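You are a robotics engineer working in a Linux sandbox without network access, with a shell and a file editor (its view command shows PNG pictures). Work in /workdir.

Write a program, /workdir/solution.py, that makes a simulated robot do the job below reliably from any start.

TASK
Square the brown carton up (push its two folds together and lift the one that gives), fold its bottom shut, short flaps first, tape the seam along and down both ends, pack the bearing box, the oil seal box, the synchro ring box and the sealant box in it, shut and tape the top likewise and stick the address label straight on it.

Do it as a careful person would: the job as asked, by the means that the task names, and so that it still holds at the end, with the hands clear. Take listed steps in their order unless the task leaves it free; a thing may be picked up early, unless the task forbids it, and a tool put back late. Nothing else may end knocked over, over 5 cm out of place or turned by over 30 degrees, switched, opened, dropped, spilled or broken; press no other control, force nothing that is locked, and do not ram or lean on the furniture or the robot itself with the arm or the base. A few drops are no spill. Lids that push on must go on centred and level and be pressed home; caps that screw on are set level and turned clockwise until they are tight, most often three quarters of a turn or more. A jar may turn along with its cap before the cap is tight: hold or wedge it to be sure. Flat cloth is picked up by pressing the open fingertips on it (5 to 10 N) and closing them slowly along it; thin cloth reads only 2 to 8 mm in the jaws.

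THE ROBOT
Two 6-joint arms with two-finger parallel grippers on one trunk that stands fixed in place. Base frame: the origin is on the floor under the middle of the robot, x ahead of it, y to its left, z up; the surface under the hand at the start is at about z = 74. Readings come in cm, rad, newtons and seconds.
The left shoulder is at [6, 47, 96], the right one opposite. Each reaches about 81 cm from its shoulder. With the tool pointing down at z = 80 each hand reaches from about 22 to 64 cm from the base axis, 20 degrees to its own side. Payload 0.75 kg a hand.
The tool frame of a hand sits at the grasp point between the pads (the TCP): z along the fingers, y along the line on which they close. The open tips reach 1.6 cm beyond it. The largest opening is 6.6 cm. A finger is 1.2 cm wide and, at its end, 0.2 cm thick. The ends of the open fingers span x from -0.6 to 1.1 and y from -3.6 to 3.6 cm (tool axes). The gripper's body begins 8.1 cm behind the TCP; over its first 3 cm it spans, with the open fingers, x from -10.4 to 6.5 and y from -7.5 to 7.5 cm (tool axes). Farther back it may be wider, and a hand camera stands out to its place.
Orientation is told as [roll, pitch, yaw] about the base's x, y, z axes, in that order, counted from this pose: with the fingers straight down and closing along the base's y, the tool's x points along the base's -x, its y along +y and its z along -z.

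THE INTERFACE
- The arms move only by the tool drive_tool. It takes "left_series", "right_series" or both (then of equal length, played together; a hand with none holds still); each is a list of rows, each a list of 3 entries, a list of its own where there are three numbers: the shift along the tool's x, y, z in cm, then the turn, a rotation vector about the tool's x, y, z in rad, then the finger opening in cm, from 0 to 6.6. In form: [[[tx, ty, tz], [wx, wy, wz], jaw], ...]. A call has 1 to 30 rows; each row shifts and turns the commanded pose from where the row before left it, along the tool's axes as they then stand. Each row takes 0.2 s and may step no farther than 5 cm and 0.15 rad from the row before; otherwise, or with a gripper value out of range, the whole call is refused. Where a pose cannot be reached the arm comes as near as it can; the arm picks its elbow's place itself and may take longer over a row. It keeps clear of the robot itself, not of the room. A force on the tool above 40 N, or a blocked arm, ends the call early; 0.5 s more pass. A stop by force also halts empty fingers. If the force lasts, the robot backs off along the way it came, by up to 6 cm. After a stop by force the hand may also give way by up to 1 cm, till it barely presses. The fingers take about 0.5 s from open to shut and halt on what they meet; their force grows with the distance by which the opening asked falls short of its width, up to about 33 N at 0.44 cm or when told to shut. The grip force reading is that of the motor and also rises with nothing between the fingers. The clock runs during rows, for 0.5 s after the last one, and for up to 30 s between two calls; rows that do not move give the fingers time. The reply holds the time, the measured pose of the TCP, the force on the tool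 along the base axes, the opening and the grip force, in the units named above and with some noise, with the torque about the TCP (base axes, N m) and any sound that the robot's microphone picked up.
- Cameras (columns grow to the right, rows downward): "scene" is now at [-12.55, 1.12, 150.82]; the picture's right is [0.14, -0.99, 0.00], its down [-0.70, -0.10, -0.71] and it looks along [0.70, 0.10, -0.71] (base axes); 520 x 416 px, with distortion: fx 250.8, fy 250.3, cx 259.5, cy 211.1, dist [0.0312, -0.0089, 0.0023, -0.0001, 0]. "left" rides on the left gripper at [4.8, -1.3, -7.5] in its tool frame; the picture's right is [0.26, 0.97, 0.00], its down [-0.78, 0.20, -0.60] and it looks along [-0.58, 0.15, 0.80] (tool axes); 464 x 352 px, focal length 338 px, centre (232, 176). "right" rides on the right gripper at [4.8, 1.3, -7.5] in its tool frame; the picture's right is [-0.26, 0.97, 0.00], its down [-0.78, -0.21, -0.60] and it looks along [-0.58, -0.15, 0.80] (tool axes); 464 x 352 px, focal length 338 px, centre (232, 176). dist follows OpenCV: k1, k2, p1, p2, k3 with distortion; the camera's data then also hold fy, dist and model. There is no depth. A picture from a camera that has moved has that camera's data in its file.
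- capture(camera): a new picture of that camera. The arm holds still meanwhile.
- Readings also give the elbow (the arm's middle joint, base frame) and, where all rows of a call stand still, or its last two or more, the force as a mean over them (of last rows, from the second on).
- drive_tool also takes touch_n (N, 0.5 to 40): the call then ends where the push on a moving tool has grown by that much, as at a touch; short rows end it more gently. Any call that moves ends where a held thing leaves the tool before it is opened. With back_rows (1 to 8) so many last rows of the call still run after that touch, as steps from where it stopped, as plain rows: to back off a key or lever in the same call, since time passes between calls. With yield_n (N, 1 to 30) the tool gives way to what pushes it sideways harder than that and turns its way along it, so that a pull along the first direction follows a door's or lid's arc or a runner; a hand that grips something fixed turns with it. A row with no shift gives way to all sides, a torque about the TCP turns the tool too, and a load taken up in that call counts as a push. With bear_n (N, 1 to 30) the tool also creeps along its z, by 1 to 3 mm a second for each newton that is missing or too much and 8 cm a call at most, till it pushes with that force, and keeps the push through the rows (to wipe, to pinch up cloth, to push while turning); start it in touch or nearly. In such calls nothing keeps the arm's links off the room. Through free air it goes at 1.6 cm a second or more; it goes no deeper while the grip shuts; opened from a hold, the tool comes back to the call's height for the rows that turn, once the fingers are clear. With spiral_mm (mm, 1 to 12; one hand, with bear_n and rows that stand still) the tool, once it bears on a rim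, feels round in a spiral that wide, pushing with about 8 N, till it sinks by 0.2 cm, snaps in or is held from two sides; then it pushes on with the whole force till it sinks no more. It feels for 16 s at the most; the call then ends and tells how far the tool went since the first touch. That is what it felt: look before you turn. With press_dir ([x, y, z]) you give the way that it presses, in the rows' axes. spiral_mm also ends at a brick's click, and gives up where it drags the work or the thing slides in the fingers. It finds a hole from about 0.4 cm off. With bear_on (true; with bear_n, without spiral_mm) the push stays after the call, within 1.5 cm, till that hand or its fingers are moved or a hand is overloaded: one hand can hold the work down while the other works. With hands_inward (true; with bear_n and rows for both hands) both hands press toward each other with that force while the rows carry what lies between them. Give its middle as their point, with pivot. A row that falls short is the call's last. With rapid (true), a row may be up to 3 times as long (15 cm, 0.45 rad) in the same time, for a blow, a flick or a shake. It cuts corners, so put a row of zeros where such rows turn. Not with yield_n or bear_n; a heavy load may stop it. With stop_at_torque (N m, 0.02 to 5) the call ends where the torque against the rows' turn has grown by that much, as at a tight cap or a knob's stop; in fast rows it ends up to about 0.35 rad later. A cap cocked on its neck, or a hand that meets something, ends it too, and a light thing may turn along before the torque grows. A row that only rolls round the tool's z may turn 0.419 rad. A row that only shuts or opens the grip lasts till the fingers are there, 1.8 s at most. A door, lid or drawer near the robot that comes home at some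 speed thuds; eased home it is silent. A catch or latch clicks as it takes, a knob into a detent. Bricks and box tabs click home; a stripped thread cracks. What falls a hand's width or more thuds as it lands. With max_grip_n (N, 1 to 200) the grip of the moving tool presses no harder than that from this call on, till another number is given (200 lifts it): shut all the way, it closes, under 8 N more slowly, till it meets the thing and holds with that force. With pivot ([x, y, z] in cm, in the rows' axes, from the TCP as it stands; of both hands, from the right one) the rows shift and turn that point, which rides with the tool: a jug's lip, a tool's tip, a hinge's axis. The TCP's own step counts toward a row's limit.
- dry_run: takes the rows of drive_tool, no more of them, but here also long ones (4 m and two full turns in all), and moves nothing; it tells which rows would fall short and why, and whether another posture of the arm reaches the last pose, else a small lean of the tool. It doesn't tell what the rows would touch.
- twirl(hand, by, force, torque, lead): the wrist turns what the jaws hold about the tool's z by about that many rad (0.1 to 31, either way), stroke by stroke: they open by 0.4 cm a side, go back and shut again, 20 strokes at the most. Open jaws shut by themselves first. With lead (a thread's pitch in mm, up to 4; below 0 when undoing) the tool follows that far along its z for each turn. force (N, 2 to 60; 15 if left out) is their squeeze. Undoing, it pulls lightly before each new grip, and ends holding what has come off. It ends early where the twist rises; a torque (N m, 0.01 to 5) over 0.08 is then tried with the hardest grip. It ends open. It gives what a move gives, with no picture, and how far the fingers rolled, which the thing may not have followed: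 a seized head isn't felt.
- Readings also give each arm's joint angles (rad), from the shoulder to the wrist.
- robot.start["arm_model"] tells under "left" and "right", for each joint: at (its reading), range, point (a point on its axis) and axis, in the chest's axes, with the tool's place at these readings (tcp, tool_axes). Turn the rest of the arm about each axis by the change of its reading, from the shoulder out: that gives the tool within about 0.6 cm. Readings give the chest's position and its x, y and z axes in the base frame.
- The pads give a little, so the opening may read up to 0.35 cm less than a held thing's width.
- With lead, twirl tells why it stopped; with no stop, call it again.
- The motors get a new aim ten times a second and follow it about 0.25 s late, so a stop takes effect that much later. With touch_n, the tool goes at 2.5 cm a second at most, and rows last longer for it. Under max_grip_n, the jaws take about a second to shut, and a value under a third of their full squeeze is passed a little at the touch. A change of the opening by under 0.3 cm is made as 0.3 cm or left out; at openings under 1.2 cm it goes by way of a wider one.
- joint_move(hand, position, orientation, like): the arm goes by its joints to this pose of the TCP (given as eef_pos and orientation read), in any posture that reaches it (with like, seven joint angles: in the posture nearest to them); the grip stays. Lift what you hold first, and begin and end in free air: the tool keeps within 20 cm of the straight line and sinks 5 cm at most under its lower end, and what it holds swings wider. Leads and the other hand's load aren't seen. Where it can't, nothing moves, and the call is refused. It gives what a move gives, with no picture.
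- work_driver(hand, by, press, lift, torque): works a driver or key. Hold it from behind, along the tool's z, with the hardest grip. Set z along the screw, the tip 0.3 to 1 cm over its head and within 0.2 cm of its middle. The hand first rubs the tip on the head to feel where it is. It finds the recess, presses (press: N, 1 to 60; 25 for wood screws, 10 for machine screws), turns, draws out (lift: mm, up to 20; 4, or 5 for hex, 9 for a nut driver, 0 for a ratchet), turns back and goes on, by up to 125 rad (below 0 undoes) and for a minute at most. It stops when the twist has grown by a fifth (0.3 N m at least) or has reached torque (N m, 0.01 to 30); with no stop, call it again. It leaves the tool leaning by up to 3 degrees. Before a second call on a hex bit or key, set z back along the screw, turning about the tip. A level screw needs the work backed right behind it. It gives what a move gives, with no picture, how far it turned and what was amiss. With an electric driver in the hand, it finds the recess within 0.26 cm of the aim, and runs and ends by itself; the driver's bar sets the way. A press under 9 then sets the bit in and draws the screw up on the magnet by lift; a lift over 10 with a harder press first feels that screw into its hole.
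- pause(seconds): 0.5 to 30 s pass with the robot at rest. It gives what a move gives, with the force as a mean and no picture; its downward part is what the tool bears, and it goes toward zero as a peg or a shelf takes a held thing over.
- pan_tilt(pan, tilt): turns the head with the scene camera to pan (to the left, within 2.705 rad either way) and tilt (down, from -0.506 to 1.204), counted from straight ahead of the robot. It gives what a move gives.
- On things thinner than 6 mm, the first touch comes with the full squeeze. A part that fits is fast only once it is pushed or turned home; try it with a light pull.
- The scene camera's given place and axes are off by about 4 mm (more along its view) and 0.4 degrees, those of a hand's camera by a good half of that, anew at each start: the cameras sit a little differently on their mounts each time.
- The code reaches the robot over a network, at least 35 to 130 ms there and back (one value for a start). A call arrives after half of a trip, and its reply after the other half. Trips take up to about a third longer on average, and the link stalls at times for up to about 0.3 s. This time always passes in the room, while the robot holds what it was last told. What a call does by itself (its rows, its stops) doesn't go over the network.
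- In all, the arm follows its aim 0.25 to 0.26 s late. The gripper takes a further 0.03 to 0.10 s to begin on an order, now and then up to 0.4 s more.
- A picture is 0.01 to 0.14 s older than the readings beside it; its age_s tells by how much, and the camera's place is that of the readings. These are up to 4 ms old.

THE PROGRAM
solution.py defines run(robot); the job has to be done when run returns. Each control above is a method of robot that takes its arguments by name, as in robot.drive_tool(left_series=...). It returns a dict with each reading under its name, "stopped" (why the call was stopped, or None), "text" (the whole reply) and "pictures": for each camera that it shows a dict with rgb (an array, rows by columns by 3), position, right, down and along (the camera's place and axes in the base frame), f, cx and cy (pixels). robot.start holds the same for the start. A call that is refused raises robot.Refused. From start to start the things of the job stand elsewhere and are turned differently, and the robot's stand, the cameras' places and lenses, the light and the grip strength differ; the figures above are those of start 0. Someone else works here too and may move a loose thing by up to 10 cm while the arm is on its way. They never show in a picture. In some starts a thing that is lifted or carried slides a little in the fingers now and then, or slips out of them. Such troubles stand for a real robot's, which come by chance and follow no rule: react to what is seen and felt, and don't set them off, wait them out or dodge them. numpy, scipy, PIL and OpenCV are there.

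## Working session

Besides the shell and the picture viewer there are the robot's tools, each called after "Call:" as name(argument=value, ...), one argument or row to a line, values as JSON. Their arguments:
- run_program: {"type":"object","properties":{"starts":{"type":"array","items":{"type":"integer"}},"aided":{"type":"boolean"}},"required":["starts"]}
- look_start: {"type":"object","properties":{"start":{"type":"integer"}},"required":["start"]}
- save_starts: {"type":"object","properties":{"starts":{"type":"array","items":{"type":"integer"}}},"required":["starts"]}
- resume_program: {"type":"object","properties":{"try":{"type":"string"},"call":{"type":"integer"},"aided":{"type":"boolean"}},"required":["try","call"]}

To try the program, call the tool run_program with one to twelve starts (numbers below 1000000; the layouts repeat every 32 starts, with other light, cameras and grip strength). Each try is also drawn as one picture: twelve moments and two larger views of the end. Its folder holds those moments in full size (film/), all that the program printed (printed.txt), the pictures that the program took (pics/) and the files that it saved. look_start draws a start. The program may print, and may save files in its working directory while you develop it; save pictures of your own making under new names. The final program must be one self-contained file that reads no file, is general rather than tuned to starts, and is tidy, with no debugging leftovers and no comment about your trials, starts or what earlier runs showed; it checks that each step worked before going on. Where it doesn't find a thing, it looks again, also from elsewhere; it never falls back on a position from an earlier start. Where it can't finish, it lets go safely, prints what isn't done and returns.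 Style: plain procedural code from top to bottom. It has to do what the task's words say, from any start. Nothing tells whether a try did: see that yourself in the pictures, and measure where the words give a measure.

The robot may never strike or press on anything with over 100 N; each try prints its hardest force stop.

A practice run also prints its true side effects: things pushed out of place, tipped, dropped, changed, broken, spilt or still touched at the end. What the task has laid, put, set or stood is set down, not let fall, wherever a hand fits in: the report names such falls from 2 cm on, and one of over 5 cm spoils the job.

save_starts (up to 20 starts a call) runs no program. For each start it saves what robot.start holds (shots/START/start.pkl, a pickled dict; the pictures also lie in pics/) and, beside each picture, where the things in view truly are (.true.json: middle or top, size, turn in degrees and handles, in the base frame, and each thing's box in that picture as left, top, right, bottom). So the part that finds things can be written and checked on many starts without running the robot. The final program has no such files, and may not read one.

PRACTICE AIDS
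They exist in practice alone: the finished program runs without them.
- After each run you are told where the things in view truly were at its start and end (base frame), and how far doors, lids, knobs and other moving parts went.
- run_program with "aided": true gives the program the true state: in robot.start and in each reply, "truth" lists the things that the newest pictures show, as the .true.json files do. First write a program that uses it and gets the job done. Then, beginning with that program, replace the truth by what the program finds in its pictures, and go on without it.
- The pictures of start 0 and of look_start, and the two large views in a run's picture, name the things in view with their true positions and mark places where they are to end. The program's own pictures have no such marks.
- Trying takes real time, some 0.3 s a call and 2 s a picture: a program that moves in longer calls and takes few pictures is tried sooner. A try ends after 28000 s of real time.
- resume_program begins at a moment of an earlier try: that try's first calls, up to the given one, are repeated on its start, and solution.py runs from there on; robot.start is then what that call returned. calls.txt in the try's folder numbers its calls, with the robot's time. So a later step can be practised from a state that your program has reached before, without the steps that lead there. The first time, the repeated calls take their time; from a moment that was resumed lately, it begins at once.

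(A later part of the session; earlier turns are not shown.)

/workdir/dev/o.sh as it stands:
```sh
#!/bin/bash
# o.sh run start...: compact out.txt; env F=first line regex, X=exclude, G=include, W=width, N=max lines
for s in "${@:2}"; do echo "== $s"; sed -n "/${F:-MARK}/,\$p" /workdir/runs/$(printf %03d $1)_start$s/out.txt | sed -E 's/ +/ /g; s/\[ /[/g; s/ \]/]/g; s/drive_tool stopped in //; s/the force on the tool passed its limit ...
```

Call:
run_program(
  starts=[32,33,34,37,38,41,44,50,52,55,60,63],
  aided=true,
)

```text
start 32: the program ran to its end; ended at 1092 s after 852 calls; force stops 2, the hardest at 43 N; side effects: none; picture: runs/094_start32/film.png
truly, at the start (base frame, cm): bearing box middle [50.3, 20.5, 76.0], turned 23.0 degrees; brown carton inside top [40.3, -7.1, 81.8], turned -66.0 degrees; oil seal box middle [41.1, 17.6, 75.9], turned 14.0 degrees; synchro ring box middle [45.7, 33.7, 76.4], turned 16.0 degrees; sealant box middle [36.8, 30.1, 76.3], turned 111.0 degrees; address label middle [64.8, 17.3, 81.5], turned -101.0 degrees; brown carton left bottom flap middle [35.2, -5.6, 74.8], turned to 0.0 degrees (shut 90.0, open 0.0); brown carton front bottom flap middle [36.3, -8.9, 74.2], turned to 0.0 degrees (shut 90.0, open 0.0); order board middle [43.0, 26.9, 74.4], turned 19.0 degrees; brown carton left wall middle [42.9, -2.0, 74.8], turned to 2.0 degrees (shut 90.0, open 0.0); brown carton back bottom flap middle [42.5, -22.6, 75.1], turned to 0.0 degrees (shut 90.0, open 0.0); brown carton back wall middle [50.6, -18.9, 75.1], turned to 178.0 degrees (shut 90.0, open 0.0); brown carton left top flap middle [50.6, 1.5, 74.8], turned to 0.0 degrees (shut 90.0, open 0.0); brown carton front top flap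 middle [52.5, -1.6, 74.2], turned to 0.0 degrees (shut 90.0, open 0.0); brown carton back top flap middle [58.6, -15.2, 75.1], turned to 0.0 degrees (shut 90.0, open 0.0); label feeder middle [67.3, 16.8, 77.7], turned -101.0 degrees
truly, at the end (base frame, cm): sealant box middle [37.4, -11.5, 78.2], turned -180.0 degrees; red tape gun middle [51.0, -44.5, 76.9], turned -1.0 degrees; order board middle [43.0, 26.9, 74.4], turned 19.0 degrees
truly, parts that move: brown carton left bottom flap turns from 90 (shut) to 0 (open) degrees: 0 at the start, 0 to 113 on the way, 89.7 at the end; brown carton front bottom flap turns from 90 (shut) to 0 (open) degrees: 0 at the start, -8 to 90.3 on the way, 90 at the end; brown carton left wall turns from 90 (shut) to 0 (open) degrees: 2 at the start, 2 to 135.1 on the way, 89.6 at the end; brown carton back bottom flap turns from 90 (shut) to 0 (open) degrees: 0 at the start, -7.8 to 90.3 on the way, 90 at the end; brown carton back wall turns from 90 (shut) to 0 (open) degrees: 178 at the start, 45 to 178 on the way, 90.4 at the end; brown carton left top flap turns from 90 (shut) to 0 (open) degrees: 0 at the start, 0 to 119.1 on the way, 89.9 at the end; brown carton front top flap turns from 90 (shut) to 0 (open) degrees: 0 at the start, -57.4 to 90.3 on the way, 90.2 at the end; brown carton back top flap turns from 90 (shut) to 0 (open) degrees: 0 at the start, -37.3 to 90.3 on the way, 90.2 at the end
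The job is done.

start 33: the program ran to its end; ended at 1233 s after 958 calls; force stops 3, the hardest at 49 N; side effects: none; picture: runs/094_start33/film.png
truly, at the start (base frame, cm): bearing box middle [42.1, 18.5, 76.0], turned -5.0 degrees; brown carton inside top [37.8, -8.2, 81.8], turned -75.0 degrees; oil seal box middle [32.6, 20.3, 75.9], turned -14.0 degrees; synchro ring box middle [44.2, 32.3, 76.4], turned -12.0 degrees; sealant box middle [34.7, 33.3, 76.3], turned 83.0 degrees; address label middle [58.0, 22.0, 81.5], turned -86.0 degrees; order board middle [38.6, 27.6, 74.4], turned -9.0 degrees; brown carton left bottom flap middle [33.0, -5.8, 74.8], turned to 0.0 degrees (shut 90.0, open 0.0); brown carton front bottom flap middle [33.6, -9.3, 74.2], turned to 0.0 degrees (shut 90.0, open 0.0); brown carton left wall middle [41.2, -3.6, 74.8], turned to 2.0 degrees (shut 90.0, open 0.0); label feeder middle [60.6, 22.2, 77.7], turned -86.0 degrees; brown carton back bottom flap middle [37.5, -23.8, 75.1], turned to 0.0 degrees (shut 90.0, open 0.0); brown carton left top flap middle [49.4, -1.4, 74.8], turned to 0.0 degrees (shut 90.0, open 0.0); brown carton back wall middle [46.1, -21.5, 75.1], turned to 178.0 degrees (shut 90.0, open 0.0); brown carton front top flap middle [50.7, -4.7, 74.2], turned to 0.0 degrees (shut 90.0, open 0.0); brown carton back top flap middle [54.7, -19.1, 75.1], turned to 0.0 degrees (shut 90.0, open 0.0)
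truly, at the end (base frame, cm): sealant box middle [40.7, -11.0, 78.2], turned 1.0 degrees; red tape gun middle [46.3, -41.3, 76.9], turned -1.0 degrees; order board middle [38.6, 27.6, 74.4], turned -9.0 degrees
truly, parts that move: brown carton left bottom flap turns from 90 (shut) to 0 (open) degrees: 0 at the start, 0 to 110.9 on the way, 89.7 at the end; brown carton front bottom flap turns from 90 (shut) to 0 (open) degrees: 0 at the start, -9.7 to 90.3 on the way, 90 at the end; brown carton left wall turns from 90 (shut) to 0 (open) degrees: 2 at the start, 2 to 135 on the way, 88.6 at the end; brown carton back bottom flap turns from 90 (shut) to 0 (open) degrees: 0 at the start, -7.1 to 90.3 on the way, 90 at the end; brown carton left top flap turns from 90 (shut) to 0 (open) degrees: 0 at the start, 0 to 115.9 on the way, 89.7 at the end; brown carton back wall turns from 90 (shut) to 0 (open) degrees: 178 at the start, 45 to 178 on the way, 91.4 at the end; brown carton front top flap turns from 90 (shut) to 0 (open) degrees: 0 at the start, -60.5 to 90.2 on the way, 89.9 at the end; brown carton back top flap turns from 90 (shut) to 0 (open) degrees: 0 at the start, -37.6 to 90.3 on the way, 89.9 at the end
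Stopped, as the label is askew. Not done: pressing the label down.

start 34: the program ran to its end; ended at 1082 s after 827 calls; force stops 1, the hardest at 43 N; side effects: none; picture: runs/094_start34/film.png
truly, at the start (base frame, cm): brown carton middle [46.1, -10.4, 74.2], turned -92.0 degrees; bearing box middle [40.0, 29.5, 76.0], turned 173.0 degrees; brown carton inside top [41.6, -10.2, 81.8], turned -92.0 degrees; oil seal box middle [49.3, 27.3, 75.9], turned 164.0 degrees; synchro ring box middle [37.2, 15.7, 76.4], turned 166.0 degrees; sealant box middle [46.7, 14.4, 76.3], turned -99.0 degrees; address label middle [66.8, 13.3, 81.5], turned -111.0 degrees; order board middle [43.0, 20.2, 74.4], turned 169.0 degrees; brown carton left bottom flap middle [37.7, -6.6, 74.8], turned to 0.0 degrees (shut 90.0, open 0.0); brown carton front bottom flap middle [37.2, -10.0, 74.2], turned to 0.0 degrees (shut 90.0, open 0.0); brown carton left wall middle [46.2, -6.9, 74.8], turned to 2.0 degrees (shut 90.0, open 0.0); brown carton back bottom flap middle [36.6, -25.0, 75.1], turned to 0.0 degrees (shut 90.0, open 0.0); brown carton back wall middle [45.5, -25.4, 75.1], turned to 178.0 degrees (shut 90.0, open 0.0); brown carton left top flap middle [54.7, -7.2, 74.8], turned to 0.0 degrees (shut 90.0, open 0.0); brown carton front top flap middle [54.9, -10.7, 74.2], turned to 0.0 degrees (shut 90.0, open 0.0); label feeder middle [69.2, 12.3, 77.7], turned -111.0 degrees
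truly, at the end (base frame, cm): sealant box middle [40.5, -11.6, 78.2], turned 172.0 degrees; red tape gun middle [51.8, -48.4, 76.9], turned 1.0 degrees
truly, parts that move: brown carton left bottom flap turns from 90 (shut) to 0 (open) degrees: 0 at the start, -0.6 to 106.4 on the way, 89.7 at the end; brown carton front bottom flap turns from 90 (shut) to 0 (open) degrees: 0 at the start, -9.5 to 90 on the way, 90 at the end; brown carton left wall turns from 90 (shut) to 0 (open) degrees: 2 at the start, 2 to 135 on the way, 90 at the end; brown carton back bottom flap turns from 90 (shut) to 0 (open) degrees: 0 at the start, -12.6 to 90.4 on the way, 90 at the end; brown carton back wall turns from 90 (shut) to 0 (open) degrees: 178 at the start, 45 to 178 on the way, 90 at the end; brown carton left top flap turns from 90 (shut) to 0 (open) degrees: 0 at the start, 0 to 121.6 on the way, 90 at the end; brown carton front top flap turns from 90 (shut) to 0 (open) degrees: 0 at the start, -58.9 to 90.3 on the way, 90.3 at the end; brown carton back top flap turns from 90 (shut) to 0 (open) degrees: 0 at the start, -36.6 to 90.3 on the way, 89.8 at the end
The job is done.

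start 37: the program ran to its end; ended at 661 s after 509 calls; force stops 4, the hardest at 41 N; side effects: none; picture: runs/094_start37/film.png
truly, at the start (base frame, cm): brown carton middle [39.8, -12.4, 74.2], turned -105.0 degrees; bearing box middle [43.5, 31.0, 76.0], turned 156.0 degrees; brown carton inside top [35.5, -11.2, 81.8], turned -105.0 degrees; oil seal box middle [51.8, 26.1, 75.9], turned 147.0 degrees; synchro ring box middle [36.9, 18.6, 76.4], turned 149.0 degrees; sealant box middle [45.5, 14.5, 76.3], turned -116.0 degrees; address label middle [64.3, 7.8, 81.5], turned -85.0 degrees; brown carton left bottom flap middle [32.5, -6.8, 74.8], turned to 0.0 degrees (shut 90.0, open 0.0); brown carton front bottom flap middle [31.2, -10.1, 74.2], turned to 0.0 degrees (shut 90.0, open 0.0); brown carton left wall middle [40.7, -9.0, 74.8], turned to 2.0 degrees (shut 90.0, open 0.0); brown carton back bottom flap middle [27.4, -24.6, 75.1], turned to 0.0 degrees (shut 90.0, open 0.0); brown carton back wall middle [36.0, -26.9, 75.1], turned to 178.0 degrees (shut 90.0, open 0.0); brown carton left top flap middle [48.9, -11.2, 74.8], turned to 0.0 degrees (shut 90.0, open 0.0); brown carton front top flap middle [48.4, -14.7, 74.2], turned to 0.0 degrees (shut 90.0, open 0.0); brown carton back top flap middle [44.5, -29.2, 75.1], turned to 0.0 degrees (shut 90.0, open 0.0); order board middle [43.7, 21.2, 74.4], turned 152.0 degrees
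truly, at the end (base frame, cm): brown carton middle [46.7, -20.3, 86.6], turned -12.0 degrees; bearing box middle [43.5, 31.0, 76.0], turned 156.0 degrees; oil seal box middle [51.8, 26.1, 75.9], turned 147.0 degrees; synchro ring box middle [36.9, 18.6, 76.4], turned 149.0 degrees; sealant box middle [45.5, 14.5, 76.3], turned -116.0 degrees; address label middle [64.3, 7.8, 81.5], turned -85.0 degrees; red tape gun middle [44.5, -48.8, 76.9], turned -14.0 degrees
truly, parts that move: brown carton left bottom flap turns from 90 (shut) to 0 (open) degrees: 0 at the start, 0 to 111.4 on the way, 89.8 at the end; brown carton front bottom flap turns from 90 (shut) to 0 (open) degrees: 0 at the start, -10.8 to 90.3 on the way, 90.1 at the end; brown carton left wall turns from 90 (shut) to 0 (open) degrees: 2 at the start, 2 to 135 on the way, 89.6 at the end; brown carton back bottom flap turns from 90 (shut) to 0 (open) degrees: 0 at the start, -5.9 to 90.4 on the way, 90.2 at the end; brown carton back wall turns from 90 (shut) to 0 (open) degrees: 178 at the start, 45 to 178 on the way, 90.4 at the end; brown carton left top flap turns from 90 (shut) to 0 (open) degrees: 0 at the start, 0 to 4.9 on the way, 1.3 at the end; brown carton front top flap turns from 90 (shut) to 0 (open) degrees: 0 at the start, -6.8 to 7.9 on the way, 1.4 at the end; brown carton back top flap turns from 90 (shut) to 0 (open) degrees: 0 at the start, -3.7 to 4.9 on the way, 1.1 at the end
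Stopped, as the left arm does not reach [59.  4. 93.]. Not done: turning it over, opening its top, packing the bearing box, packing the oil seal box, packing the synchro ring box, packing the sealant

start 38: the program ran to its end; ended at 1376 s after 1032 calls; force stops 6, the hardest at 40 N; side effects: sp board was pushed out of place; picture: runs/094_start38/film.png
truly, at the start (base frame, cm): brown carton middle [44.8, -25.6, 74.2], turned -78.0 degrees; bearing box middle [51.8, 4.7, 76.0], turned 76.0 degrees; brown carton inside top [40.4, -26.5, 81.8], turned -78.0 degrees; oil seal box middle [48.5, -4.4, 75.9], turned 67.0 degrees; synchro ring box middle [38.5, 9.1, 76.4], turned 69.0 degrees; sealant box middle [35.9, -0.2, 76.3], turned 164.0 degrees; address label middle [62.8, -11.3, 81.5], turned -92.0 degrees; order board middle [42.2, 2.8, 74.4], turned 72.0 degrees; brown carton left bottom flap middle [35.7, -24.0, 74.8], turned to 0.0 degrees (shut 90.0, open 0.0); brown carton front bottom flap middle [36.1, -27.5, 74.2], turned to 0.0 degrees (shut 90.0, open 0.0); brown carton back bottom flap middle [39.3, -42.1, 75.1], turned to 0.0 degrees (shut 90.0, open 0.0); brown carton left wall middle [44.0, -22.2, 74.8], turned to 2.0 degrees (shut 90.0, open 0.0); brown carton back wall middle [48.0, -40.2, 75.1], turned to 178.0 degrees (shut 90.0, open 0.0); brown carton left top flap middle [52.3, -20.3, 74.8], turned to 0.0 degrees (shut 90.0, open 0.0); brown carton front top flap middle [53.4, -23.7, 74.2], turned to 0.0 degrees (shut 90.0, open 0.0); brown carton back top flap middle [56.7, -38.3, 75.1], turned to 0.0 degrees (shut 90.0, open 0.0)
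truly, at the end (base frame, cm): sealant box middle [35.2, -18.1, 78.2], turned -4.0 degrees; red tape gun middle [42.5, -69.6, 76.9], turned -11.0 degrees
truly, parts that move: brown carton left bottom flap turns from 90 (shut) to 0 (open) degrees: 0 at the start, -0.5 to 112 on the way, 89.7 at the end; brown carton front bottom flap turns from 90 (shut) to 0 (open) degrees: 0 at the start, -11.6 to 90.3 on the way, 90 at the end; brown carton back bottom flap turns from 90 (shut) to 0 (open) degrees: 0 at the start, -9.8 to 90.4 on the way, 90 at the end; brown carton left wall turns from 90 (shut) to 0 (open) degrees: 2 at the start, 2 to 135.1 on the way, 90 at the end; brown carton back wall turns from 90 (shut) to 0 (open) degrees: 178 at the start, 45 to 178 on the way, 90 at the end; brown carton left top flap turns from 90 (shut) to 0 (open) degrees: 0 at the start, 0 to 118.7 on the way, 89.7 at the end; brown carton front top flap turns from 90 (shut) to 0 (open) degrees: 0 at the start, -57.5 to 90.1 on the way, 90.1 at the end; brown carton back top flap turns from 90 (shut) to 0 (open) degrees: 0 at the start, -37.2 to 90.3 on the way, 89.9 at the end
Stopped, as the label is askew. Not done: pressing the label down.

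start 41: the program ran to its end; ended at 616 s after 503 calls; force stops 4, the hardest at 40 N; side effects: none; picture: runs/094_start41/film.png
truly, at the start (base frame, cm): brown carton middle [42.5, -27.5, 74.2], turned -90.0 degrees; bearing box middle [33.2, 12.7, 76.0], turned -178.0 degrees; brown carton inside top [38.0, -27.5, 81.8], turned -90.0 degrees; oil seal box middle [42.8, 12.0, 75.9], turned 173.0 degrees; synchro ring box middle [32.6, -1.3, 76.4], turned 175.0 degrees; sealant box middle [42.2, -1.2, 76.3], turned -90.0 degrees; address label middle [63.4, -7.0, 81.5], turned -90.0 degrees; brown carton front bottom flap middle [33.6, -27.5, 74.2], turned to 0.0 degrees (shut 90.0, open 0.0); brown carton left bottom flap middle [34.0, -24.0, 74.8], turned to 0.0 degrees (shut 90.0, open 0.0); brown carton left wall middle [42.5, -24.0, 74.8], turned to 2.0 degrees (shut 90.0, open 0.0); brown carton back bottom flap middle [33.6, -42.5, 75.1], turned to 0.0 degrees (shut 90.0, open 0.0); brown carton back wall middle [42.5, -42.5, 75.1], turned to 178.0 degrees (shut 90.0, open 0.0); brown carton left top flap middle [51.0, -24.0, 74.8], turned to 0.0 degrees (shut 90.0, open 0.0); brown carton front top flap middle [51.4, -27.5, 74.2], turned to 0.0 degrees (shut 90.0, open 0.0); brown carton back top flap middle [51.4, -42.5, 75.1], turned to 0.0 degrees (shut 90.0, open 0.0); order board middle [37.6, 4.0, 74.4], turned 178.0 degrees
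truly, at the end (base frame, cm): bearing box middle [31.4, -29.7, 75.8], turned -76.0 degrees; oil seal box middle [42.8, 15.2, 75.9], turned 173.0 degrees; synchro ring box middle [32.8, 1.7, 76.4], turned 175.0 degrees; sealant box middle [42.4, 1.9, 76.3], turned -89.0 degrees; order board middle [37.8, 7.2, 74.4], turned 179.0 degrees
truly, parts that move: brown carton front bottom flap turns from 90 (shut) to 0 (open) degrees: 0 at the start, -12.5 to 90.3 on the way, 90.1 at the end; brown carton left bottom flap turns from 90 (shut) to 0 (open) degrees: 0 at the start, -1.2 to 98.5 on the way, 89.8 at the end; brown carton left wall turns from 90 (shut) to 0 (open) degrees: 2 at the start, 2 to 135 on the way, 89.9 at the end; brown carton back bottom flap turns from 90 (shut) to 0 (open) degrees: 0 at the start, -9.4 to 90.4 on the way, 89.7 at the end; brown carton back wall turns from 90 (shut) to 0 (open) degrees: 178 at the start, 45 to 178 on the way, 90.1 at the end; brown carton left top flap turns from 90 (shut) to 0 (open) degrees: 0 at the start, 0 to 1.3 on the way, 1.1 at the end; brown carton front top flap turns from 90 (shut) to 0 (open) degrees: 0 at the start, -59.4 to 5 on the way, -27.3 at the end; brown carton back top flap turns from 90 (shut) to 0 (open) degrees: 0 at the start, -37.1 to 9.5 on the way, -12.2 at the end
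Stopped, as the oil seal box has been moved. Not done: packing the oil seal box, packing the synchro ring box, packing the sealant box, shutting and taping its top, putting the label on, pressing the

start 44: the program ran to its end; ended at 1128 s after 873 calls; force stops 6, the hardest at 42 N; side effects: sp carton front top is still touched; picture: runs/094_start44/film.png
truly, at the start (base frame, cm): brown carton middle [47.7, -15.0, 74.2], turned -98.0 degrees; bearing box middle [32.1, 9.9, 76.0], turned -84.0 degrees; brown carton inside top [43.3, -14.3, 81.8], turned -98.0 degrees; oil seal box middle [32.1, 19.5, 75.9], turned -93.0 degrees; synchro ring box middle [46.1, 10.3, 76.4], turned -91.0 degrees; sealant box middle [45.3, 19.9, 76.3], turned 4.0 degrees; address label middle [61.7, 11.3, 81.5], turned -91.0 degrees; order board middle [40.5, 14.9, 74.4], turned -88.0 degrees; brown carton left bottom flap middle [39.8, -10.3, 74.8], turned to 0.0 degrees (shut 90.0, open 0.0); brown carton front bottom flap middle [38.9, -13.7, 74.2], turned to 0.0 degrees (shut 90.0, open 0.0); brown carton left wall middle [48.2, -11.5, 74.8], turned to 2.0 degrees (shut 90.0, open 0.0); brown carton back bottom flap middle [36.8, -28.6, 75.1], turned to 0.0 degrees (shut 90.0, open 0.0); brown carton back wall middle [45.6, -29.8, 75.1], turned to 178.0 degrees (shut 90.0, open 0.0); brown carton left top flap middle [56.6, -12.7, 74.8], turned to 0.0 degrees (shut 90.0, open 0.0); brown carton front top flap middle [56.5, -16.2, 74.2], turned to 0.0 degrees (shut 90.0, open 0.0); label feeder middle [64.3, 11.2, 77.7], turned -91.0 degrees
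truly, at the end (base frame, cm): sealant box middle [28.9, 51.4, 96.7], turned -41.0 degrees; red tape gun middle [44.7, -49.6, 76.9], turned -8.0 degrees
truly, parts that move: brown carton left bottom flap turns from 90 (shut) to 0 (open) degrees: 0 at the start, -0.1 to 101.9 on the way, 89.7 at the end; brown carton front bottom flap turns from 90 (shut) to 0 (open) degrees: 0 at the start, -9.6 to 90 on the way, 90 at the end; brown carton left wall turns from 90 (shut) to 0 (open) degrees: 2 at the start, 2 to 135.1 on the way, 89.7 at the end; brown carton back bottom flap turns from 90 (shut) to 0 (open) degrees: 0 at the start, -4.8 to 90.4 on the way, 90 at the end; brown carton back wall turns from 90 (shut) to 0 (open) degrees: 178 at the start, 45 to 178 on the way, 90.3 at the end; brown carton left top flap turns from 90 (shut) to 0 (open) degrees: 0 at the start, -1.5 to 122.1 on the way, 89.7 at the end; brown carton front top flap turns from 90 (shut) to 0 (open) degrees: 0 at the start, -56.1 to 90.1 on the way, 90 at the end; brown carton back top flap turns from 90 (shut) to 0 (open) degrees: 0 at the start, -38.1 to 90.4 on the way, 89.9 at the end
Stopped, as the carton is nowhere to be seen. Not done: pressing the label down.

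start 50: the program ran to its end; ended at 871 s after 629 calls; force stops 63, the hardest at 48 N; side effects: sp carton left top is still touched; sp seal was dropped, not set down; oil seal box was let fall 6 cm into its place; picture: runs/094_start50/film.png
truly, at the start (base frame, cm): brown carton middle [39.8, -19.4, 74.2], turned -94.0 degrees; bearing box middle [39.7, 21.9, 76.0], turned 163.0 degrees; brown carton inside top [35.4, -19.1, 81.8], turned -94.0 degrees; oil seal box middle [48.6, 18.1, 75.9], turned 154.0 degrees; synchro ring box middle [34.6, 8.9, 76.4], turned 156.0 degrees; sealant box middle [43.7, 5.8, 76.3], turned -109.0 degrees; address label middle [63.4, 5.3, 81.5], turned -109.0 degrees; brown carton left wall middle [40.1, -15.9, 74.8], turned to 2.0 degrees (shut 90.0, open 0.0); brown carton left bottom flap middle [31.6, -15.3, 74.8], turned to 0.0 degrees (shut 90.0, open 0.0); brown carton front bottom flap middle [31.0, -18.8, 74.2], turned to 0.0 degrees (shut 90.0, open 0.0); order board middle [41.1, 12.2, 74.4], turned 159.0 degrees; brown carton left top flap middle [48.6, -16.5, 74.8], turned to 0.0 degrees (shut 90.0, open 0.0); brown carton front top flap middle [48.7, -20.0, 74.2], turned to 0.0 degrees (shut 90.0, open 0.0); brown carton back wall middle [38.8, -34.4, 75.1], turned to 178.0 degrees (shut 90.0, open 0.0); brown carton back bottom flap middle [29.9, -33.8, 75.1], turned to 0.0 degrees (shut 90.0, open 0.0); brown carton back top flap middle [47.7, -35.0, 75.1], turned to 0.0 degrees (shut 90.0, open 0.0)
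truly, at the end (base frame, cm): oil seal box middle [31.2, -5.8, 75.0], turned -135.0 degrees; synchro ring box middle [34.6, 8.9, 76.4], turned 156.0 degrees; sealant box middle [43.7, 5.8, 76.3], turned -109.0 degrees; order board middle [41.1, 12.2, 74.4], turned 159.0 degrees
truly, parts that move: brown carton left wall turns from 90 (shut) to 0 (open) degrees: 2 at the start, 2 to 135.1 on the way, 88.6 at the end; brown carton left bottom flap turns from 90 (shut) to 0 (open) degrees: 0 at the start, -0.1 to 119.9 on the way, 89.7 at the end; brown carton front bottom flap turns from 90 (shut) to 0 (open) degrees: 0 at the start, -9.1 to 90.3 on the way, 89.4 at the end; brown carton left top flap turns from 90 (shut) to 0 (open) degrees: 0 at the start, 0 to 2.4 on the way, 0.9 at the end; brown carton front top flap turns from 90 (shut) to 0 (open) degrees: 0 at the start, -66 to 5 on the way, -31.1 at the end; brown carton back wall turns from 90 (shut) to 0 (open) degrees: 178 at the start, 45 to 178 on the way, 91.4 at the end; brown carton back bottom flap turns from 90 (shut) to 0 (open) degrees: 0 at the start, -7.4 to 90.3 on the way, 89.4 at the end; brown carton back top flap turns from 90 (shut) to 0 (open) degrees: 0 at the start, -35.8 to 11.9 on the way, -14.5 at the end
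Stopped, as the carton is nowhere to be seen. Not done: packing the oil seal box, packing the synchro ring box, packing the sealant box, shutting and taping its top, putting the label on, pressing the

start 52: the program ran to its end; ended at 1082 s after 810 calls; force stops 3, the hardest at 42 N; side effects: sp label is still touched; picture: runs/094_start52/film.png
truly, at the start (base frame, cm): bearing box middle [32.1, 12.0, 76.0], turned -87.0 degrees; brown carton inside top [37.8, -10.4, 81.8], turned -113.0 degrees; oil seal box middle [32.6, 21.6, 75.9], turned -96.0 degrees; synchro ring box middle [46.1, 11.7, 76.4], turned -94.0 degrees; sealant box middle [45.8, 21.3, 76.3], turned 1.0 degrees; address label middle [61.2, 11.9, 81.5], turned -83.0 degrees; order board middle [40.7, 16.7, 74.4], turned -91.0 degrees; brown carton left wall middle [43.3, -8.8, 74.8], turned to 2.0 degrees (shut 90.0, open 0.0); brown carton back wall middle [36.1, -25.9, 75.1], turned to 178.0 degrees (shut 90.0, open 0.0); brown carton front bottom flap middle [33.7, -8.6, 74.2], turned to 0.0 degrees (shut 90.0, open 0.0); brown carton left bottom flap middle [35.5, -5.6, 74.8], turned to 0.0 degrees (shut 90.0, open 0.0); brown carton back bottom flap middle [28.0, -22.5, 75.1], turned to 0.0 degrees (shut 90.0, open 0.0); brown carton front top flap middle [50.1, -15.5, 74.2], turned to 0.0 degrees (shut 90.0, open 0.0); brown carton left top flap middle [51.1, -12.1, 74.8], turned to 0.0 degrees (shut 90.0, open 0.0); brown carton back top flap middle [44.3, -29.3, 75.1], turned to 0.0 degrees (shut 90.0, open 0.0); label feeder middle [63.7, 12.2, 77.7], turned -83.0 degrees
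truly, at the end (base frame, cm): sealant box middle [38.3, -11.7, 78.2], turned 7.0 degrees; red tape gun middle [44.2, -46.4, 76.9], turned -3.0 degrees
truly, parts that move: brown carton left wall turns from 90 (shut) to 0 (open) degrees: 2 at the start, 2 to 135.1 on the way, 90 at the end; brown carton back wall turns from 90 (shut) to 0 (open) degrees: 178 at the start, 45 to 178 on the way, 90 at the end; brown carton front bottom flap turns from 90 (shut) to 0 (open) degrees: 0 at the start, -13.5 to 90.2 on the way, 90 at the end; brown carton left bottom flap turns from 90 (shut) to 0 (open) degrees: 0 at the start, 0 to 105.8 on the way, 89.7 at the end; brown carton back bottom flap turns from 90 (shut) to 0 (open) degrees: 0 at the start, -3.5 to 90.4 on the way, 90 at the end; brown carton front top flap turns from 90 (shut) to 0 (open) degrees: 0 at the start, -56.1 to 90.1 on the way, 90.1 at the end; brown carton left top flap turns from 90 (shut) to 0 (open) degrees: 0 at the start, -0.8 to 121.8 on the way, 89.8 at the end; brown carton back top flap turns from 90 (shut) to 0 (open) degrees: 0 at the start, -35.8 to 90.3 on the way, 89.8 at the end
Stopped, as the label is nowhere to be seen. Not done: putting the label on, pressing the label down.

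start 55: the program ran to its end; ended at 1375 s after 1061 calls; force stops 12, the hardest at 48 N; side effects: sp gun is still touched; picture: runs/094_start55/film.png
truly, at the start (base frame, cm): brown carton middle [40.3, -29.3, 74.2], turned -104.0 degrees; bearing box middle [47.6, 11.2, 76.0], turned 118.0 degrees; brown carton inside top [35.9, -28.2, 81.8], turned -104.0 degrees; oil seal box middle [51.3, 2.3, 75.9], turned 109.0 degrees; synchro ring box middle [34.8, 5.5, 76.4], turned 111.0 degrees; sealant box middle [39.2, -3.0, 76.3], turned -154.0 degrees; address label middle [64.8, -10.2, 81.5], turned -86.0 degrees; order board middle [41.8, 3.4, 74.4], turned 114.0 degrees; brown carton back wall middle [36.7, -43.9, 75.1], turned to 178.0 degrees (shut 90.0, open 0.0); brown carton back bottom flap middle [28.1, -41.8, 75.1], turned to 0.0 degrees (shut 90.0, open 0.0); brown carton front bottom flap middle [31.7, -27.2, 74.2], turned to 0.0 degrees (shut 90.0, open 0.0); brown carton left wall middle [41.1, -25.9, 74.8], turned to 2.0 degrees (shut 90.0, open 0.0); brown carton back top flap middle [45.4, -46.0, 75.1], turned to 0.0 degrees (shut 90.0, open 0.0); brown carton left bottom flap middle [32.9, -23.9, 74.8], turned to 0.0 degrees (shut 90.0, open 0.0); brown carton front top flap middle [48.9, -31.4, 74.2], turned to 0.0 degrees (shut 90.0, open 0.0); brown carton left top flap middle [49.4, -27.9, 74.8], turned to 0.0 degrees (shut 90.0, open 0.0)
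truly, at the end (base frame, cm): oil seal box middle [37.8, -17.6, 75.3], turned -87.0 degrees
truly, parts that move: brown carton back wall turns from 90 (shut) to 0 (open) degrees: 178 at the start, 45 to 178 on the way, 90.5 at the end; brown carton back bottom flap turns from 90 (shut) to 0 (open) degrees: 0 at the start, -7.8 to 90.3 on the way, 90 at the end; brown carton front bottom flap turns from 90 (shut) to 0 (open) degrees: 0 at the start, -11.9 to 90.3 on the way, 90 at the end; brown carton left wall turns from 90 (shut) to 0 (open) degrees: 2 at the start, 2 to 135.1 on the way, 89.5 at the end; brown carton back top flap turns from 90 (shut) to 0 (open) degrees: 0 at the start, -37.5 to 90.3 on the way, 89.9 at the end; brown carton left bottom flap turns from 90 (shut) to 0 (open) degrees: 0 at the start, -0.6 to 107.6 on the way, 89.7 at the end; brown carton front top flap turns from 90 (shut) to 0 (open) degrees: 0 at the start, -59.9 to 90.1 on the way, 90 at the end; brown carton left top flap turns from 90 (shut) to 0 (open) degrees: 0 at the start, 0 to 119.5 on the way, 89.7 at the end
The job is done.

start 60: the program ran to its end; ended at 475 s after 362 calls; force stops 5, the hardest at 40 N; side effects: none; picture: runs/094_start60/film.png
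truly, at the start (base frame, cm): brown carton middle [40.7, -29.7, 74.2], turned -65.0 degrees; bearing box middle [44.3, 13.8, 76.0], turned 134.0 degrees; brown carton inside top [36.7, -31.6, 81.8], turned -65.0 degrees; oil seal box middle [50.2, 6.3, 75.9], turned 125.0 degrees; synchro ring box middle [33.6, 4.8, 76.4], turned 127.0 degrees; sealant box middle [40.2, -2.3, 76.3], turned -138.0 degrees; address label middle [65.1, -12.2, 81.5], turned -84.0 degrees; order board middle [40.9, 4.6, 74.4], turned 130.0 degrees; brown carton left wall middle [39.2, -26.5, 74.8], turned to 2.0 degrees (shut 90.0, open 0.0); brown carton left bottom flap middle [31.5, -30.2, 74.8], turned to 0.0 degrees (shut 90.0, open 0.0); brown carton front bottom flap middle [32.7, -33.5, 74.2], turned to 0.0 degrees (shut 90.0, open 0.0); brown carton back wall middle [47.1, -43.3, 75.1], turned to 178.0 degrees (shut 90.0, open 0.0); brown carton left top flap middle [46.9, -22.9, 74.8], turned to 0.0 degrees (shut 90.0, open 0.0); brown carton back bottom flap middle [39.1, -47.1, 75.1], turned to 0.0 degrees (shut 90.0, open 0.0); brown carton front top flap middle [48.7, -25.9, 74.2], turned to 0.0 degrees (shut 90.0, open 0.0); brown carton back top flap middle [55.2, -39.5, 75.1], turned to 0.0 degrees (shut 90.0, open 0.0)
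truly, at the end (base frame, cm): brown carton middle [48.5, -12.9, 82.9], turned 4.0 degrees; bearing box middle [44.4, 17.8, 76.0], turned 135.0 degrees; oil seal box middle [50.4, 10.4, 75.9], turned 126.0 degrees; synchro ring box middle [33.8, 8.6, 76.4], turned 128.0 degrees; sealant box middle [40.5, 1.8, 76.3], turned -137.0 degrees; address label middle [65.1, -12.2, 81.5], turned -84.0 degrees; brown carton back top flap middle [46.4, -28.7, 91.0], turned to -1.3 degrees (shut 90.0, open 0.0); brown carton left top flap middle [35.6, -21.6, 86.7], turned to 0.5 degrees (shut 90.0, open 0.0); brown carton back wall middle [49.6, -28.3, 82.8], turned to 90.2 degrees (shut 90.0, open 0.0); red tape gun middle [46.2, -62.7, 76.9], turned 0.0 degrees; needle bearing middle [54.0, 41.0, 76.2], turned -13.0 degrees; brown carton left wall middle [38.6, -21.3, 78.8], turned to 89.8 degrees (shut 90.0, open 0.0); brown carton front top flap middle [45.3, -13.6, 91.1], turned to 4.9 degrees (shut 90.0, open 0.0)
truly, parts that move: brown carton left wall turns from 90 (shut) to 0 (open) degrees: 2 at the start, 2 to 135.1 on the way, 89.8 at the end; brown carton left bottom flap turns from 90 (shut) to 0 (open) degrees: 0 at the start, -0.1 to 111.8 on the way, 89.7 at the end; brown carton front bottom flap turns from 90 (shut) to 0 (open) degrees: 0 at the start, -7.6 to 90.2 on the way, 90.1 at the end; brown carton back wall turns from 90 (shut) to 0 (open) degrees: 178 at the start, 45 to 178 on the way, 90.2 at the end; brown carton left top flap turns from 90 (shut) to 0 (open) degrees: 0 at the start, 0 to 0.5 on the way, 0.5 at the end; brown carton back bottom flap turns from 90 (shut) to 0 (open) degrees: 0 at the start, -9 to 90.3 on the way, 89.5 at the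 end; brown carton front top flap turns from 90 (shut) to 0 (open) degrees: 0 at the start, -3.5 to 16.3 on the way, 4.9 at the end; brown carton back top flap turns from 90 (shut) to 0 (open) degrees: 0 at the start, -8.7 to 6.8 on the way, -1.3 at the end
Stopped, as the carton is nowhere to be seen. Not done: turning it over, opening its top, packing the bearing box, packing the oil seal box, packing the synchro ring box, packing the sealant box, shut

start 63: the program ran to its end; ended at 767 s after 576 calls; force stops 4, the hardest at 50 N; side effects: none; picture: runs/094_start63/film.png
truly, at the start (base frame, cm): brown carton middle [46.7, -7.8, 74.2], turned -101.0 degrees; bearing box middle [50.4, 22.8, 76.0], turned 87.0 degrees; brown carton inside top [42.4, -6.9, 81.8], turned -101.0 degrees; oil seal box middle [48.9, 13.3, 75.9], turned 78.0 degrees; synchro ring box middle [36.6, 24.6, 76.4], turned 80.0 degrees; sealant box middle [35.8, 15.0, 76.3], turned 175.0 degrees; address label middle [60.9, 16.6, 81.5], turned -89.0 degrees; order board middle [41.4, 19.1, 74.4], turned 83.0 degrees; brown carton back bottom flap middle [35.1, -20.7, 75.1], turned to 0.0 degrees (shut 90.0, open 0.0); brown carton front bottom flap middle [38.0, -6.0, 74.2], turned to 0.0 degrees (shut 90.0, open 0.0); brown carton left bottom flap middle [39.1, -2.7, 74.8], turned to 0.0 degrees (shut 90.0, open 0.0); brown carton back wall middle [43.8, -22.5, 75.1], turned to 178.0 degrees (shut 90.0, open 0.0); brown carton left wall middle [47.4, -4.3, 74.8], turned to 2.0 degrees (shut 90.0, open 0.0); label feeder middle [63.4, 16.7, 77.7], turned -89.0 degrees; brown carton back top flap middle [52.6, -24.2, 75.1], turned to 0.0 degrees (shut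 90.0, open 0.0); brown carton left top flap middle [55.7, -5.9, 74.8], turned to 0.0 degrees (shut 90.0, open 0.0)
truly, at the end (base frame, cm): sealant box middle [35.8, 15.0, 76.3], turned 175.0 degrees; order board middle [41.4, 19.1, 74.4], turned 83.0 degrees; label feeder middle [63.5, 16.7, 77.7], turned -89.0 degrees; brown carton back top flap middle [39.8, -30.9, 88.0], turned to -15.6 degrees (shut 90.0, open 0.0); red tape gun middle [44.5, -43.1, 76.9], turned 14.0 degrees
truly, parts that move: brown carton back bottom flap turns from 90 (shut) to 0 (open) degrees: 0 at the start, -3.6 to 90.4 on the way, 89.8 at the end; brown carton front bottom flap turns from 90 (shut) to 0 (open) degrees: 0 at the start, -12.6 to 90.1 on the way, 89.9 at the end; brown carton left bottom flap turns from 90 (shut) to 0 (open) degrees: 0 at the start, 0 to 97.9 on the way, 89.7 at the end; brown carton back wall turns from 90 (shut) to 0 (open) degrees: 178 at the start, 45 to 178 on the way, 90.2 at the end; brown carton left wall turns from 90 (shut) to 0 (open) degrees: 2 at the start, 2 to 135 on the way, 89.8 at the end; brown carton back top flap turns from 90 (shut) to 0 (open) degrees: 0 at the start, -35.3 to 2.1 on the way, -15.6 at the end; brown carton left top flap turns from 90 (shut) to 0 (open) degrees: 0 at the start, -1.4 to 0.1 on the way, -1.4 at the end; brown carton front top flap turns from 90 (shut) to 0 (open) degrees: 0 at the start, -59.1 to 15.3 on the way, -27.7 at the end
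Stopped, as the sealant box has been moved. Not done: packing the sealant box, shutting and taping its top, putting the label on, pressing the label down.
```

```bash
cd /workdir; tail -3 /tmp/mem.log; sort -k4 -n /tmp/mem.log | tail -1; G="MARK (5|7|8|12|13)|tape seam|far tail|IGNORED|Once more|Stopped|done|CRASH|Error|REFUSED" W=110 dev/o.sh 94 32 33 34 37 38 41 44 50 52 55 60 63 | grep -v "^MARK" | uniq -c | cut -c5-
```

```text
21:33:09 Mem: 3984 433 3613 13 122 3550 load average: 0.00, 0.00, 0.08
21:34:09 Mem: 3984 434 3613 13 122 3550 load average: 0.00, 0.00, 0.08
21:35:09 Mem: 3984 434 3613 13 122 3550 load average: 0.07, 0.02, 0.08
20:41:06 Mem: 3984 1346 2424 13 448 2638 load average: 1.22, 0.90, 0.71
  1 == 32
  1 tape seam 1.00 near 0.00
  1 IGNORED the tape does not reach down the near end
  1 Once more, as the right long flap does not fold
  1 tape seam 1.00 near 1.00
  1 far tail 1.00
  1 The job is done.
  1 == 33
  1 tape seam 1.00 near 0.00
  1 IGNORED the tape does not reach down the near end
  1 Once more, as the bearing box has been moved
  1 Once more, as the bearing box is not well in the hand
  1 Once more, as the synchro ring box is not well in the hand
  1 Once more, as the short flaps do not stay under the long one
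  1 tape seam 1.00 near 0.14
  1 IGNORED the tape does not reach down the near end
  1 Stopped, as the label is askew 
  1 == 34
  1 tape seam 1.00 near 0.00
  1 IGNORED the tape does not reach down the near end
  1 tape seam 1.00 near 0.00
  1 IGNORED the tape does not reach down the near end
  1 The job is done.
  1 == 37
  1 Once more, as the right long flap does not fold
  1 tape seam 1.00 near 1.00
  1 far tail 1.00
  4 Once more, as the carton has slipped
  4 Once more, as the carton has been moved
  1 Stopped, as the left arm does not reach [59 4 93] 
  1 == 38
  1 Once more, as the right long flap does not fold
  1 tape seam 0.33 near 0.00
  1 Once more, as the tape does not cover the seam
  1 tape seam 1.00 near 0.00
  1 IGNORED the tape does not reach down the near end
  1 REFUSED joint_move it found no way there; nothing moved
  1 Once more, as the short flaps do not stay under the long one
  1 tape seam 1.00 near 1.00
  1 far tail 1.00
  3 REFUSED joint_move it found no way there; nothing moved
  1 Stopped, as the label is askew 
  1 == 41
  1 tape seam 1.00 near 0.00
  1 IGNORED the tape does not reach down the near end
  3 Once more, as the oil seal box has been moved
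  1 Stopped, as the oil seal box has been moved 
  1 == 44
  1 tape seam 1.00 near 1.00
  1 far tail 1.00
  1 REFUSED joint_move it found no way there; nothing moved
  1 Once more, as the short flaps do not stay under the long one
  1 tape seam 1.00 near 1.00
  1 far tail 1.00
  1 Stopped, as the carton is nowhere to be seen 
  1 == 50
  1 tape seam 1.00 near 0.00
  1 IGNORED the tape does not reach down the near end
  4 Once more, as the carton has slipped
  1 Stopped, as the carton is nowhere to be seen 
  1 == 52
  1 tape seam 1.00 near 0.00
  1 IGNORED the tape does not reach down the near end
  1 Once more, as the sealant box has been moved
  1 tape seam 1.00 near 1.00
  1 far tail 1.00
  1 Once more, as the label is not in the hand
  2 REFUSED joint_move it found no way there; nothing moved
  1 Stopped, as the label is nowhere to be seen 
  1 == 55
  3 Once more, as the right long flap does not fold
  1 tape seam 1.00 near 0.00
  1 IGNORED the tape does not reach down the near end
  2 REFUSED joint_move it found no way there; nothing moved
  1 Once more, as the oil seal box has been moved
  1 REFUSED joint_move it found no way there; nothing moved
  1 Once more, as the short flaps do not stay under the long one
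  1 tape seam 1.00 near 1.00
  1 far tail 1.00
  1 REFUSED joint_move the controller broke the call off; the robot may have moved
  1 The job is done.
  1 == 60
  1 tape seam 1.00 near 0.00
  1 IGNORED the tape does not reach down the near end
  1 Stopped, as the carton is nowhere to be seen 
  1 == 63
  1 Once more, as the right long flap does not fold
  1 tape seam 1.00 near 1.00
  1 far tail 1.00
  1 Once more, as the synchro ring box is not well in the hand
  3 Once more, as the sealant box has been moved
  1 Stopped, as the sealant box has been moved 
```

```bash
cd /workdir; for d in runs/094_*; do echo $d $(stat -c '%w' $d/out.txt | cut -c12-19) $(stat -c '%y' $d/out.txt | cut -c12-19) $(stat -c '%y' $d/film.png | cut -c12-19) $(grep -c . $d/calls.txt) $(grep -c capture $d/calls.txt); done; awk 'NR%4==0' /tmp/mem.log | cut -c1-100
```

```text
runs/094_start32 20:27:22 21:00:22 00:00:00 852 113
runs/094_start33 20:26:38 21:05:06 00:00:00 958 130
runs/094_start34 20:27:21 21:28:29 00:00:00 827 111
runs/094_start37 20:28:03 20:47:21 00:00:00 509 72
runs/094_start38 20:26:36 21:11:12 00:00:00 1028 135
runs/094_start41 20:26:37 20:45:05 00:00:00 503 70
runs/094_start44 20:28:02 21:02:06 00:00:00 872 120
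runs/094_start50 20:27:22 20:52:25 00:00:00 629 77
runs/094_start52 20:27:19 20:59:52 00:00:00 808 117
runs/094_start55 20:28:04 22:11:47 00:00:00 1057 142
runs/094_start60 20:26:37 20:41:50 00:00:00 362 48
runs/094_start63 20:28:05 20:49:28 00:00:00 576 90
20:29:05 Mem: 3984 1163 2649 13 402 2821 load average: 1.53, 0.85, 0.54
20:33:06 Mem: 3984 1226 2548 13 440 2758 load average: 1.17, 1.02, 0.68
20:37:06 Mem: 3984 1272 2478 13 465 2711 load average: 0.53, 0.74, 0.64
20:41:06 Mem: 3984 1346 2424 13 448 2638 load average: 1.22, 0.90, 0.71
20:45:06 Mem: 3984 1275 2463 13 482 2709 load average: 1.57, 1.14, 0.85
20:49:07 Mem: 3984 1154 2559 13 508 2830 load average: 1.01, 1.16, 0.93
20:53:07 Mem: 3984 1029 2684 13 509 2955 load average: 0.75, 1.16, 1.00
20:57:07 Mem: 3984 1037 2771 13 414 2946 load average: 0.42, 0.82, 0.90
21:01:07 Mem: 3984 895 2936 13 392 3089 load average: 0.05, 0.41, 0.71
21:05:07 Mem: 3984 794 3159 13 270 3190 load average: 0.17, 0.23, 0.56
21:09:08 Mem: 3984 685 3314 13 218 3299 load average: 0.08, 0.13, 0.44
21:13:08 Mem: 3984 564 3445 13 197 3420 load average: 0.13, 0.14, 0.37
21:17:08 Mem: 3984 533 3513 13 123 3450 load average: 0.02, 0.08, 0.29
21:21:09 Mem: 3984 534 3512 13 123 3450 load average: 0.05, 0.05, 0.22
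21:25:09 Mem: 3984 534 3512 13 123 3450 load average: 0.02, 0.03, 0.17
21:29:09 Mem: 3984 474 3554 13 159 3510 load average: 0.02, 0.02, 0.13
21:33:09 Mem: 3984 433 3613 13 122 3550 load average: 0.00, 0.00, 0.08
```

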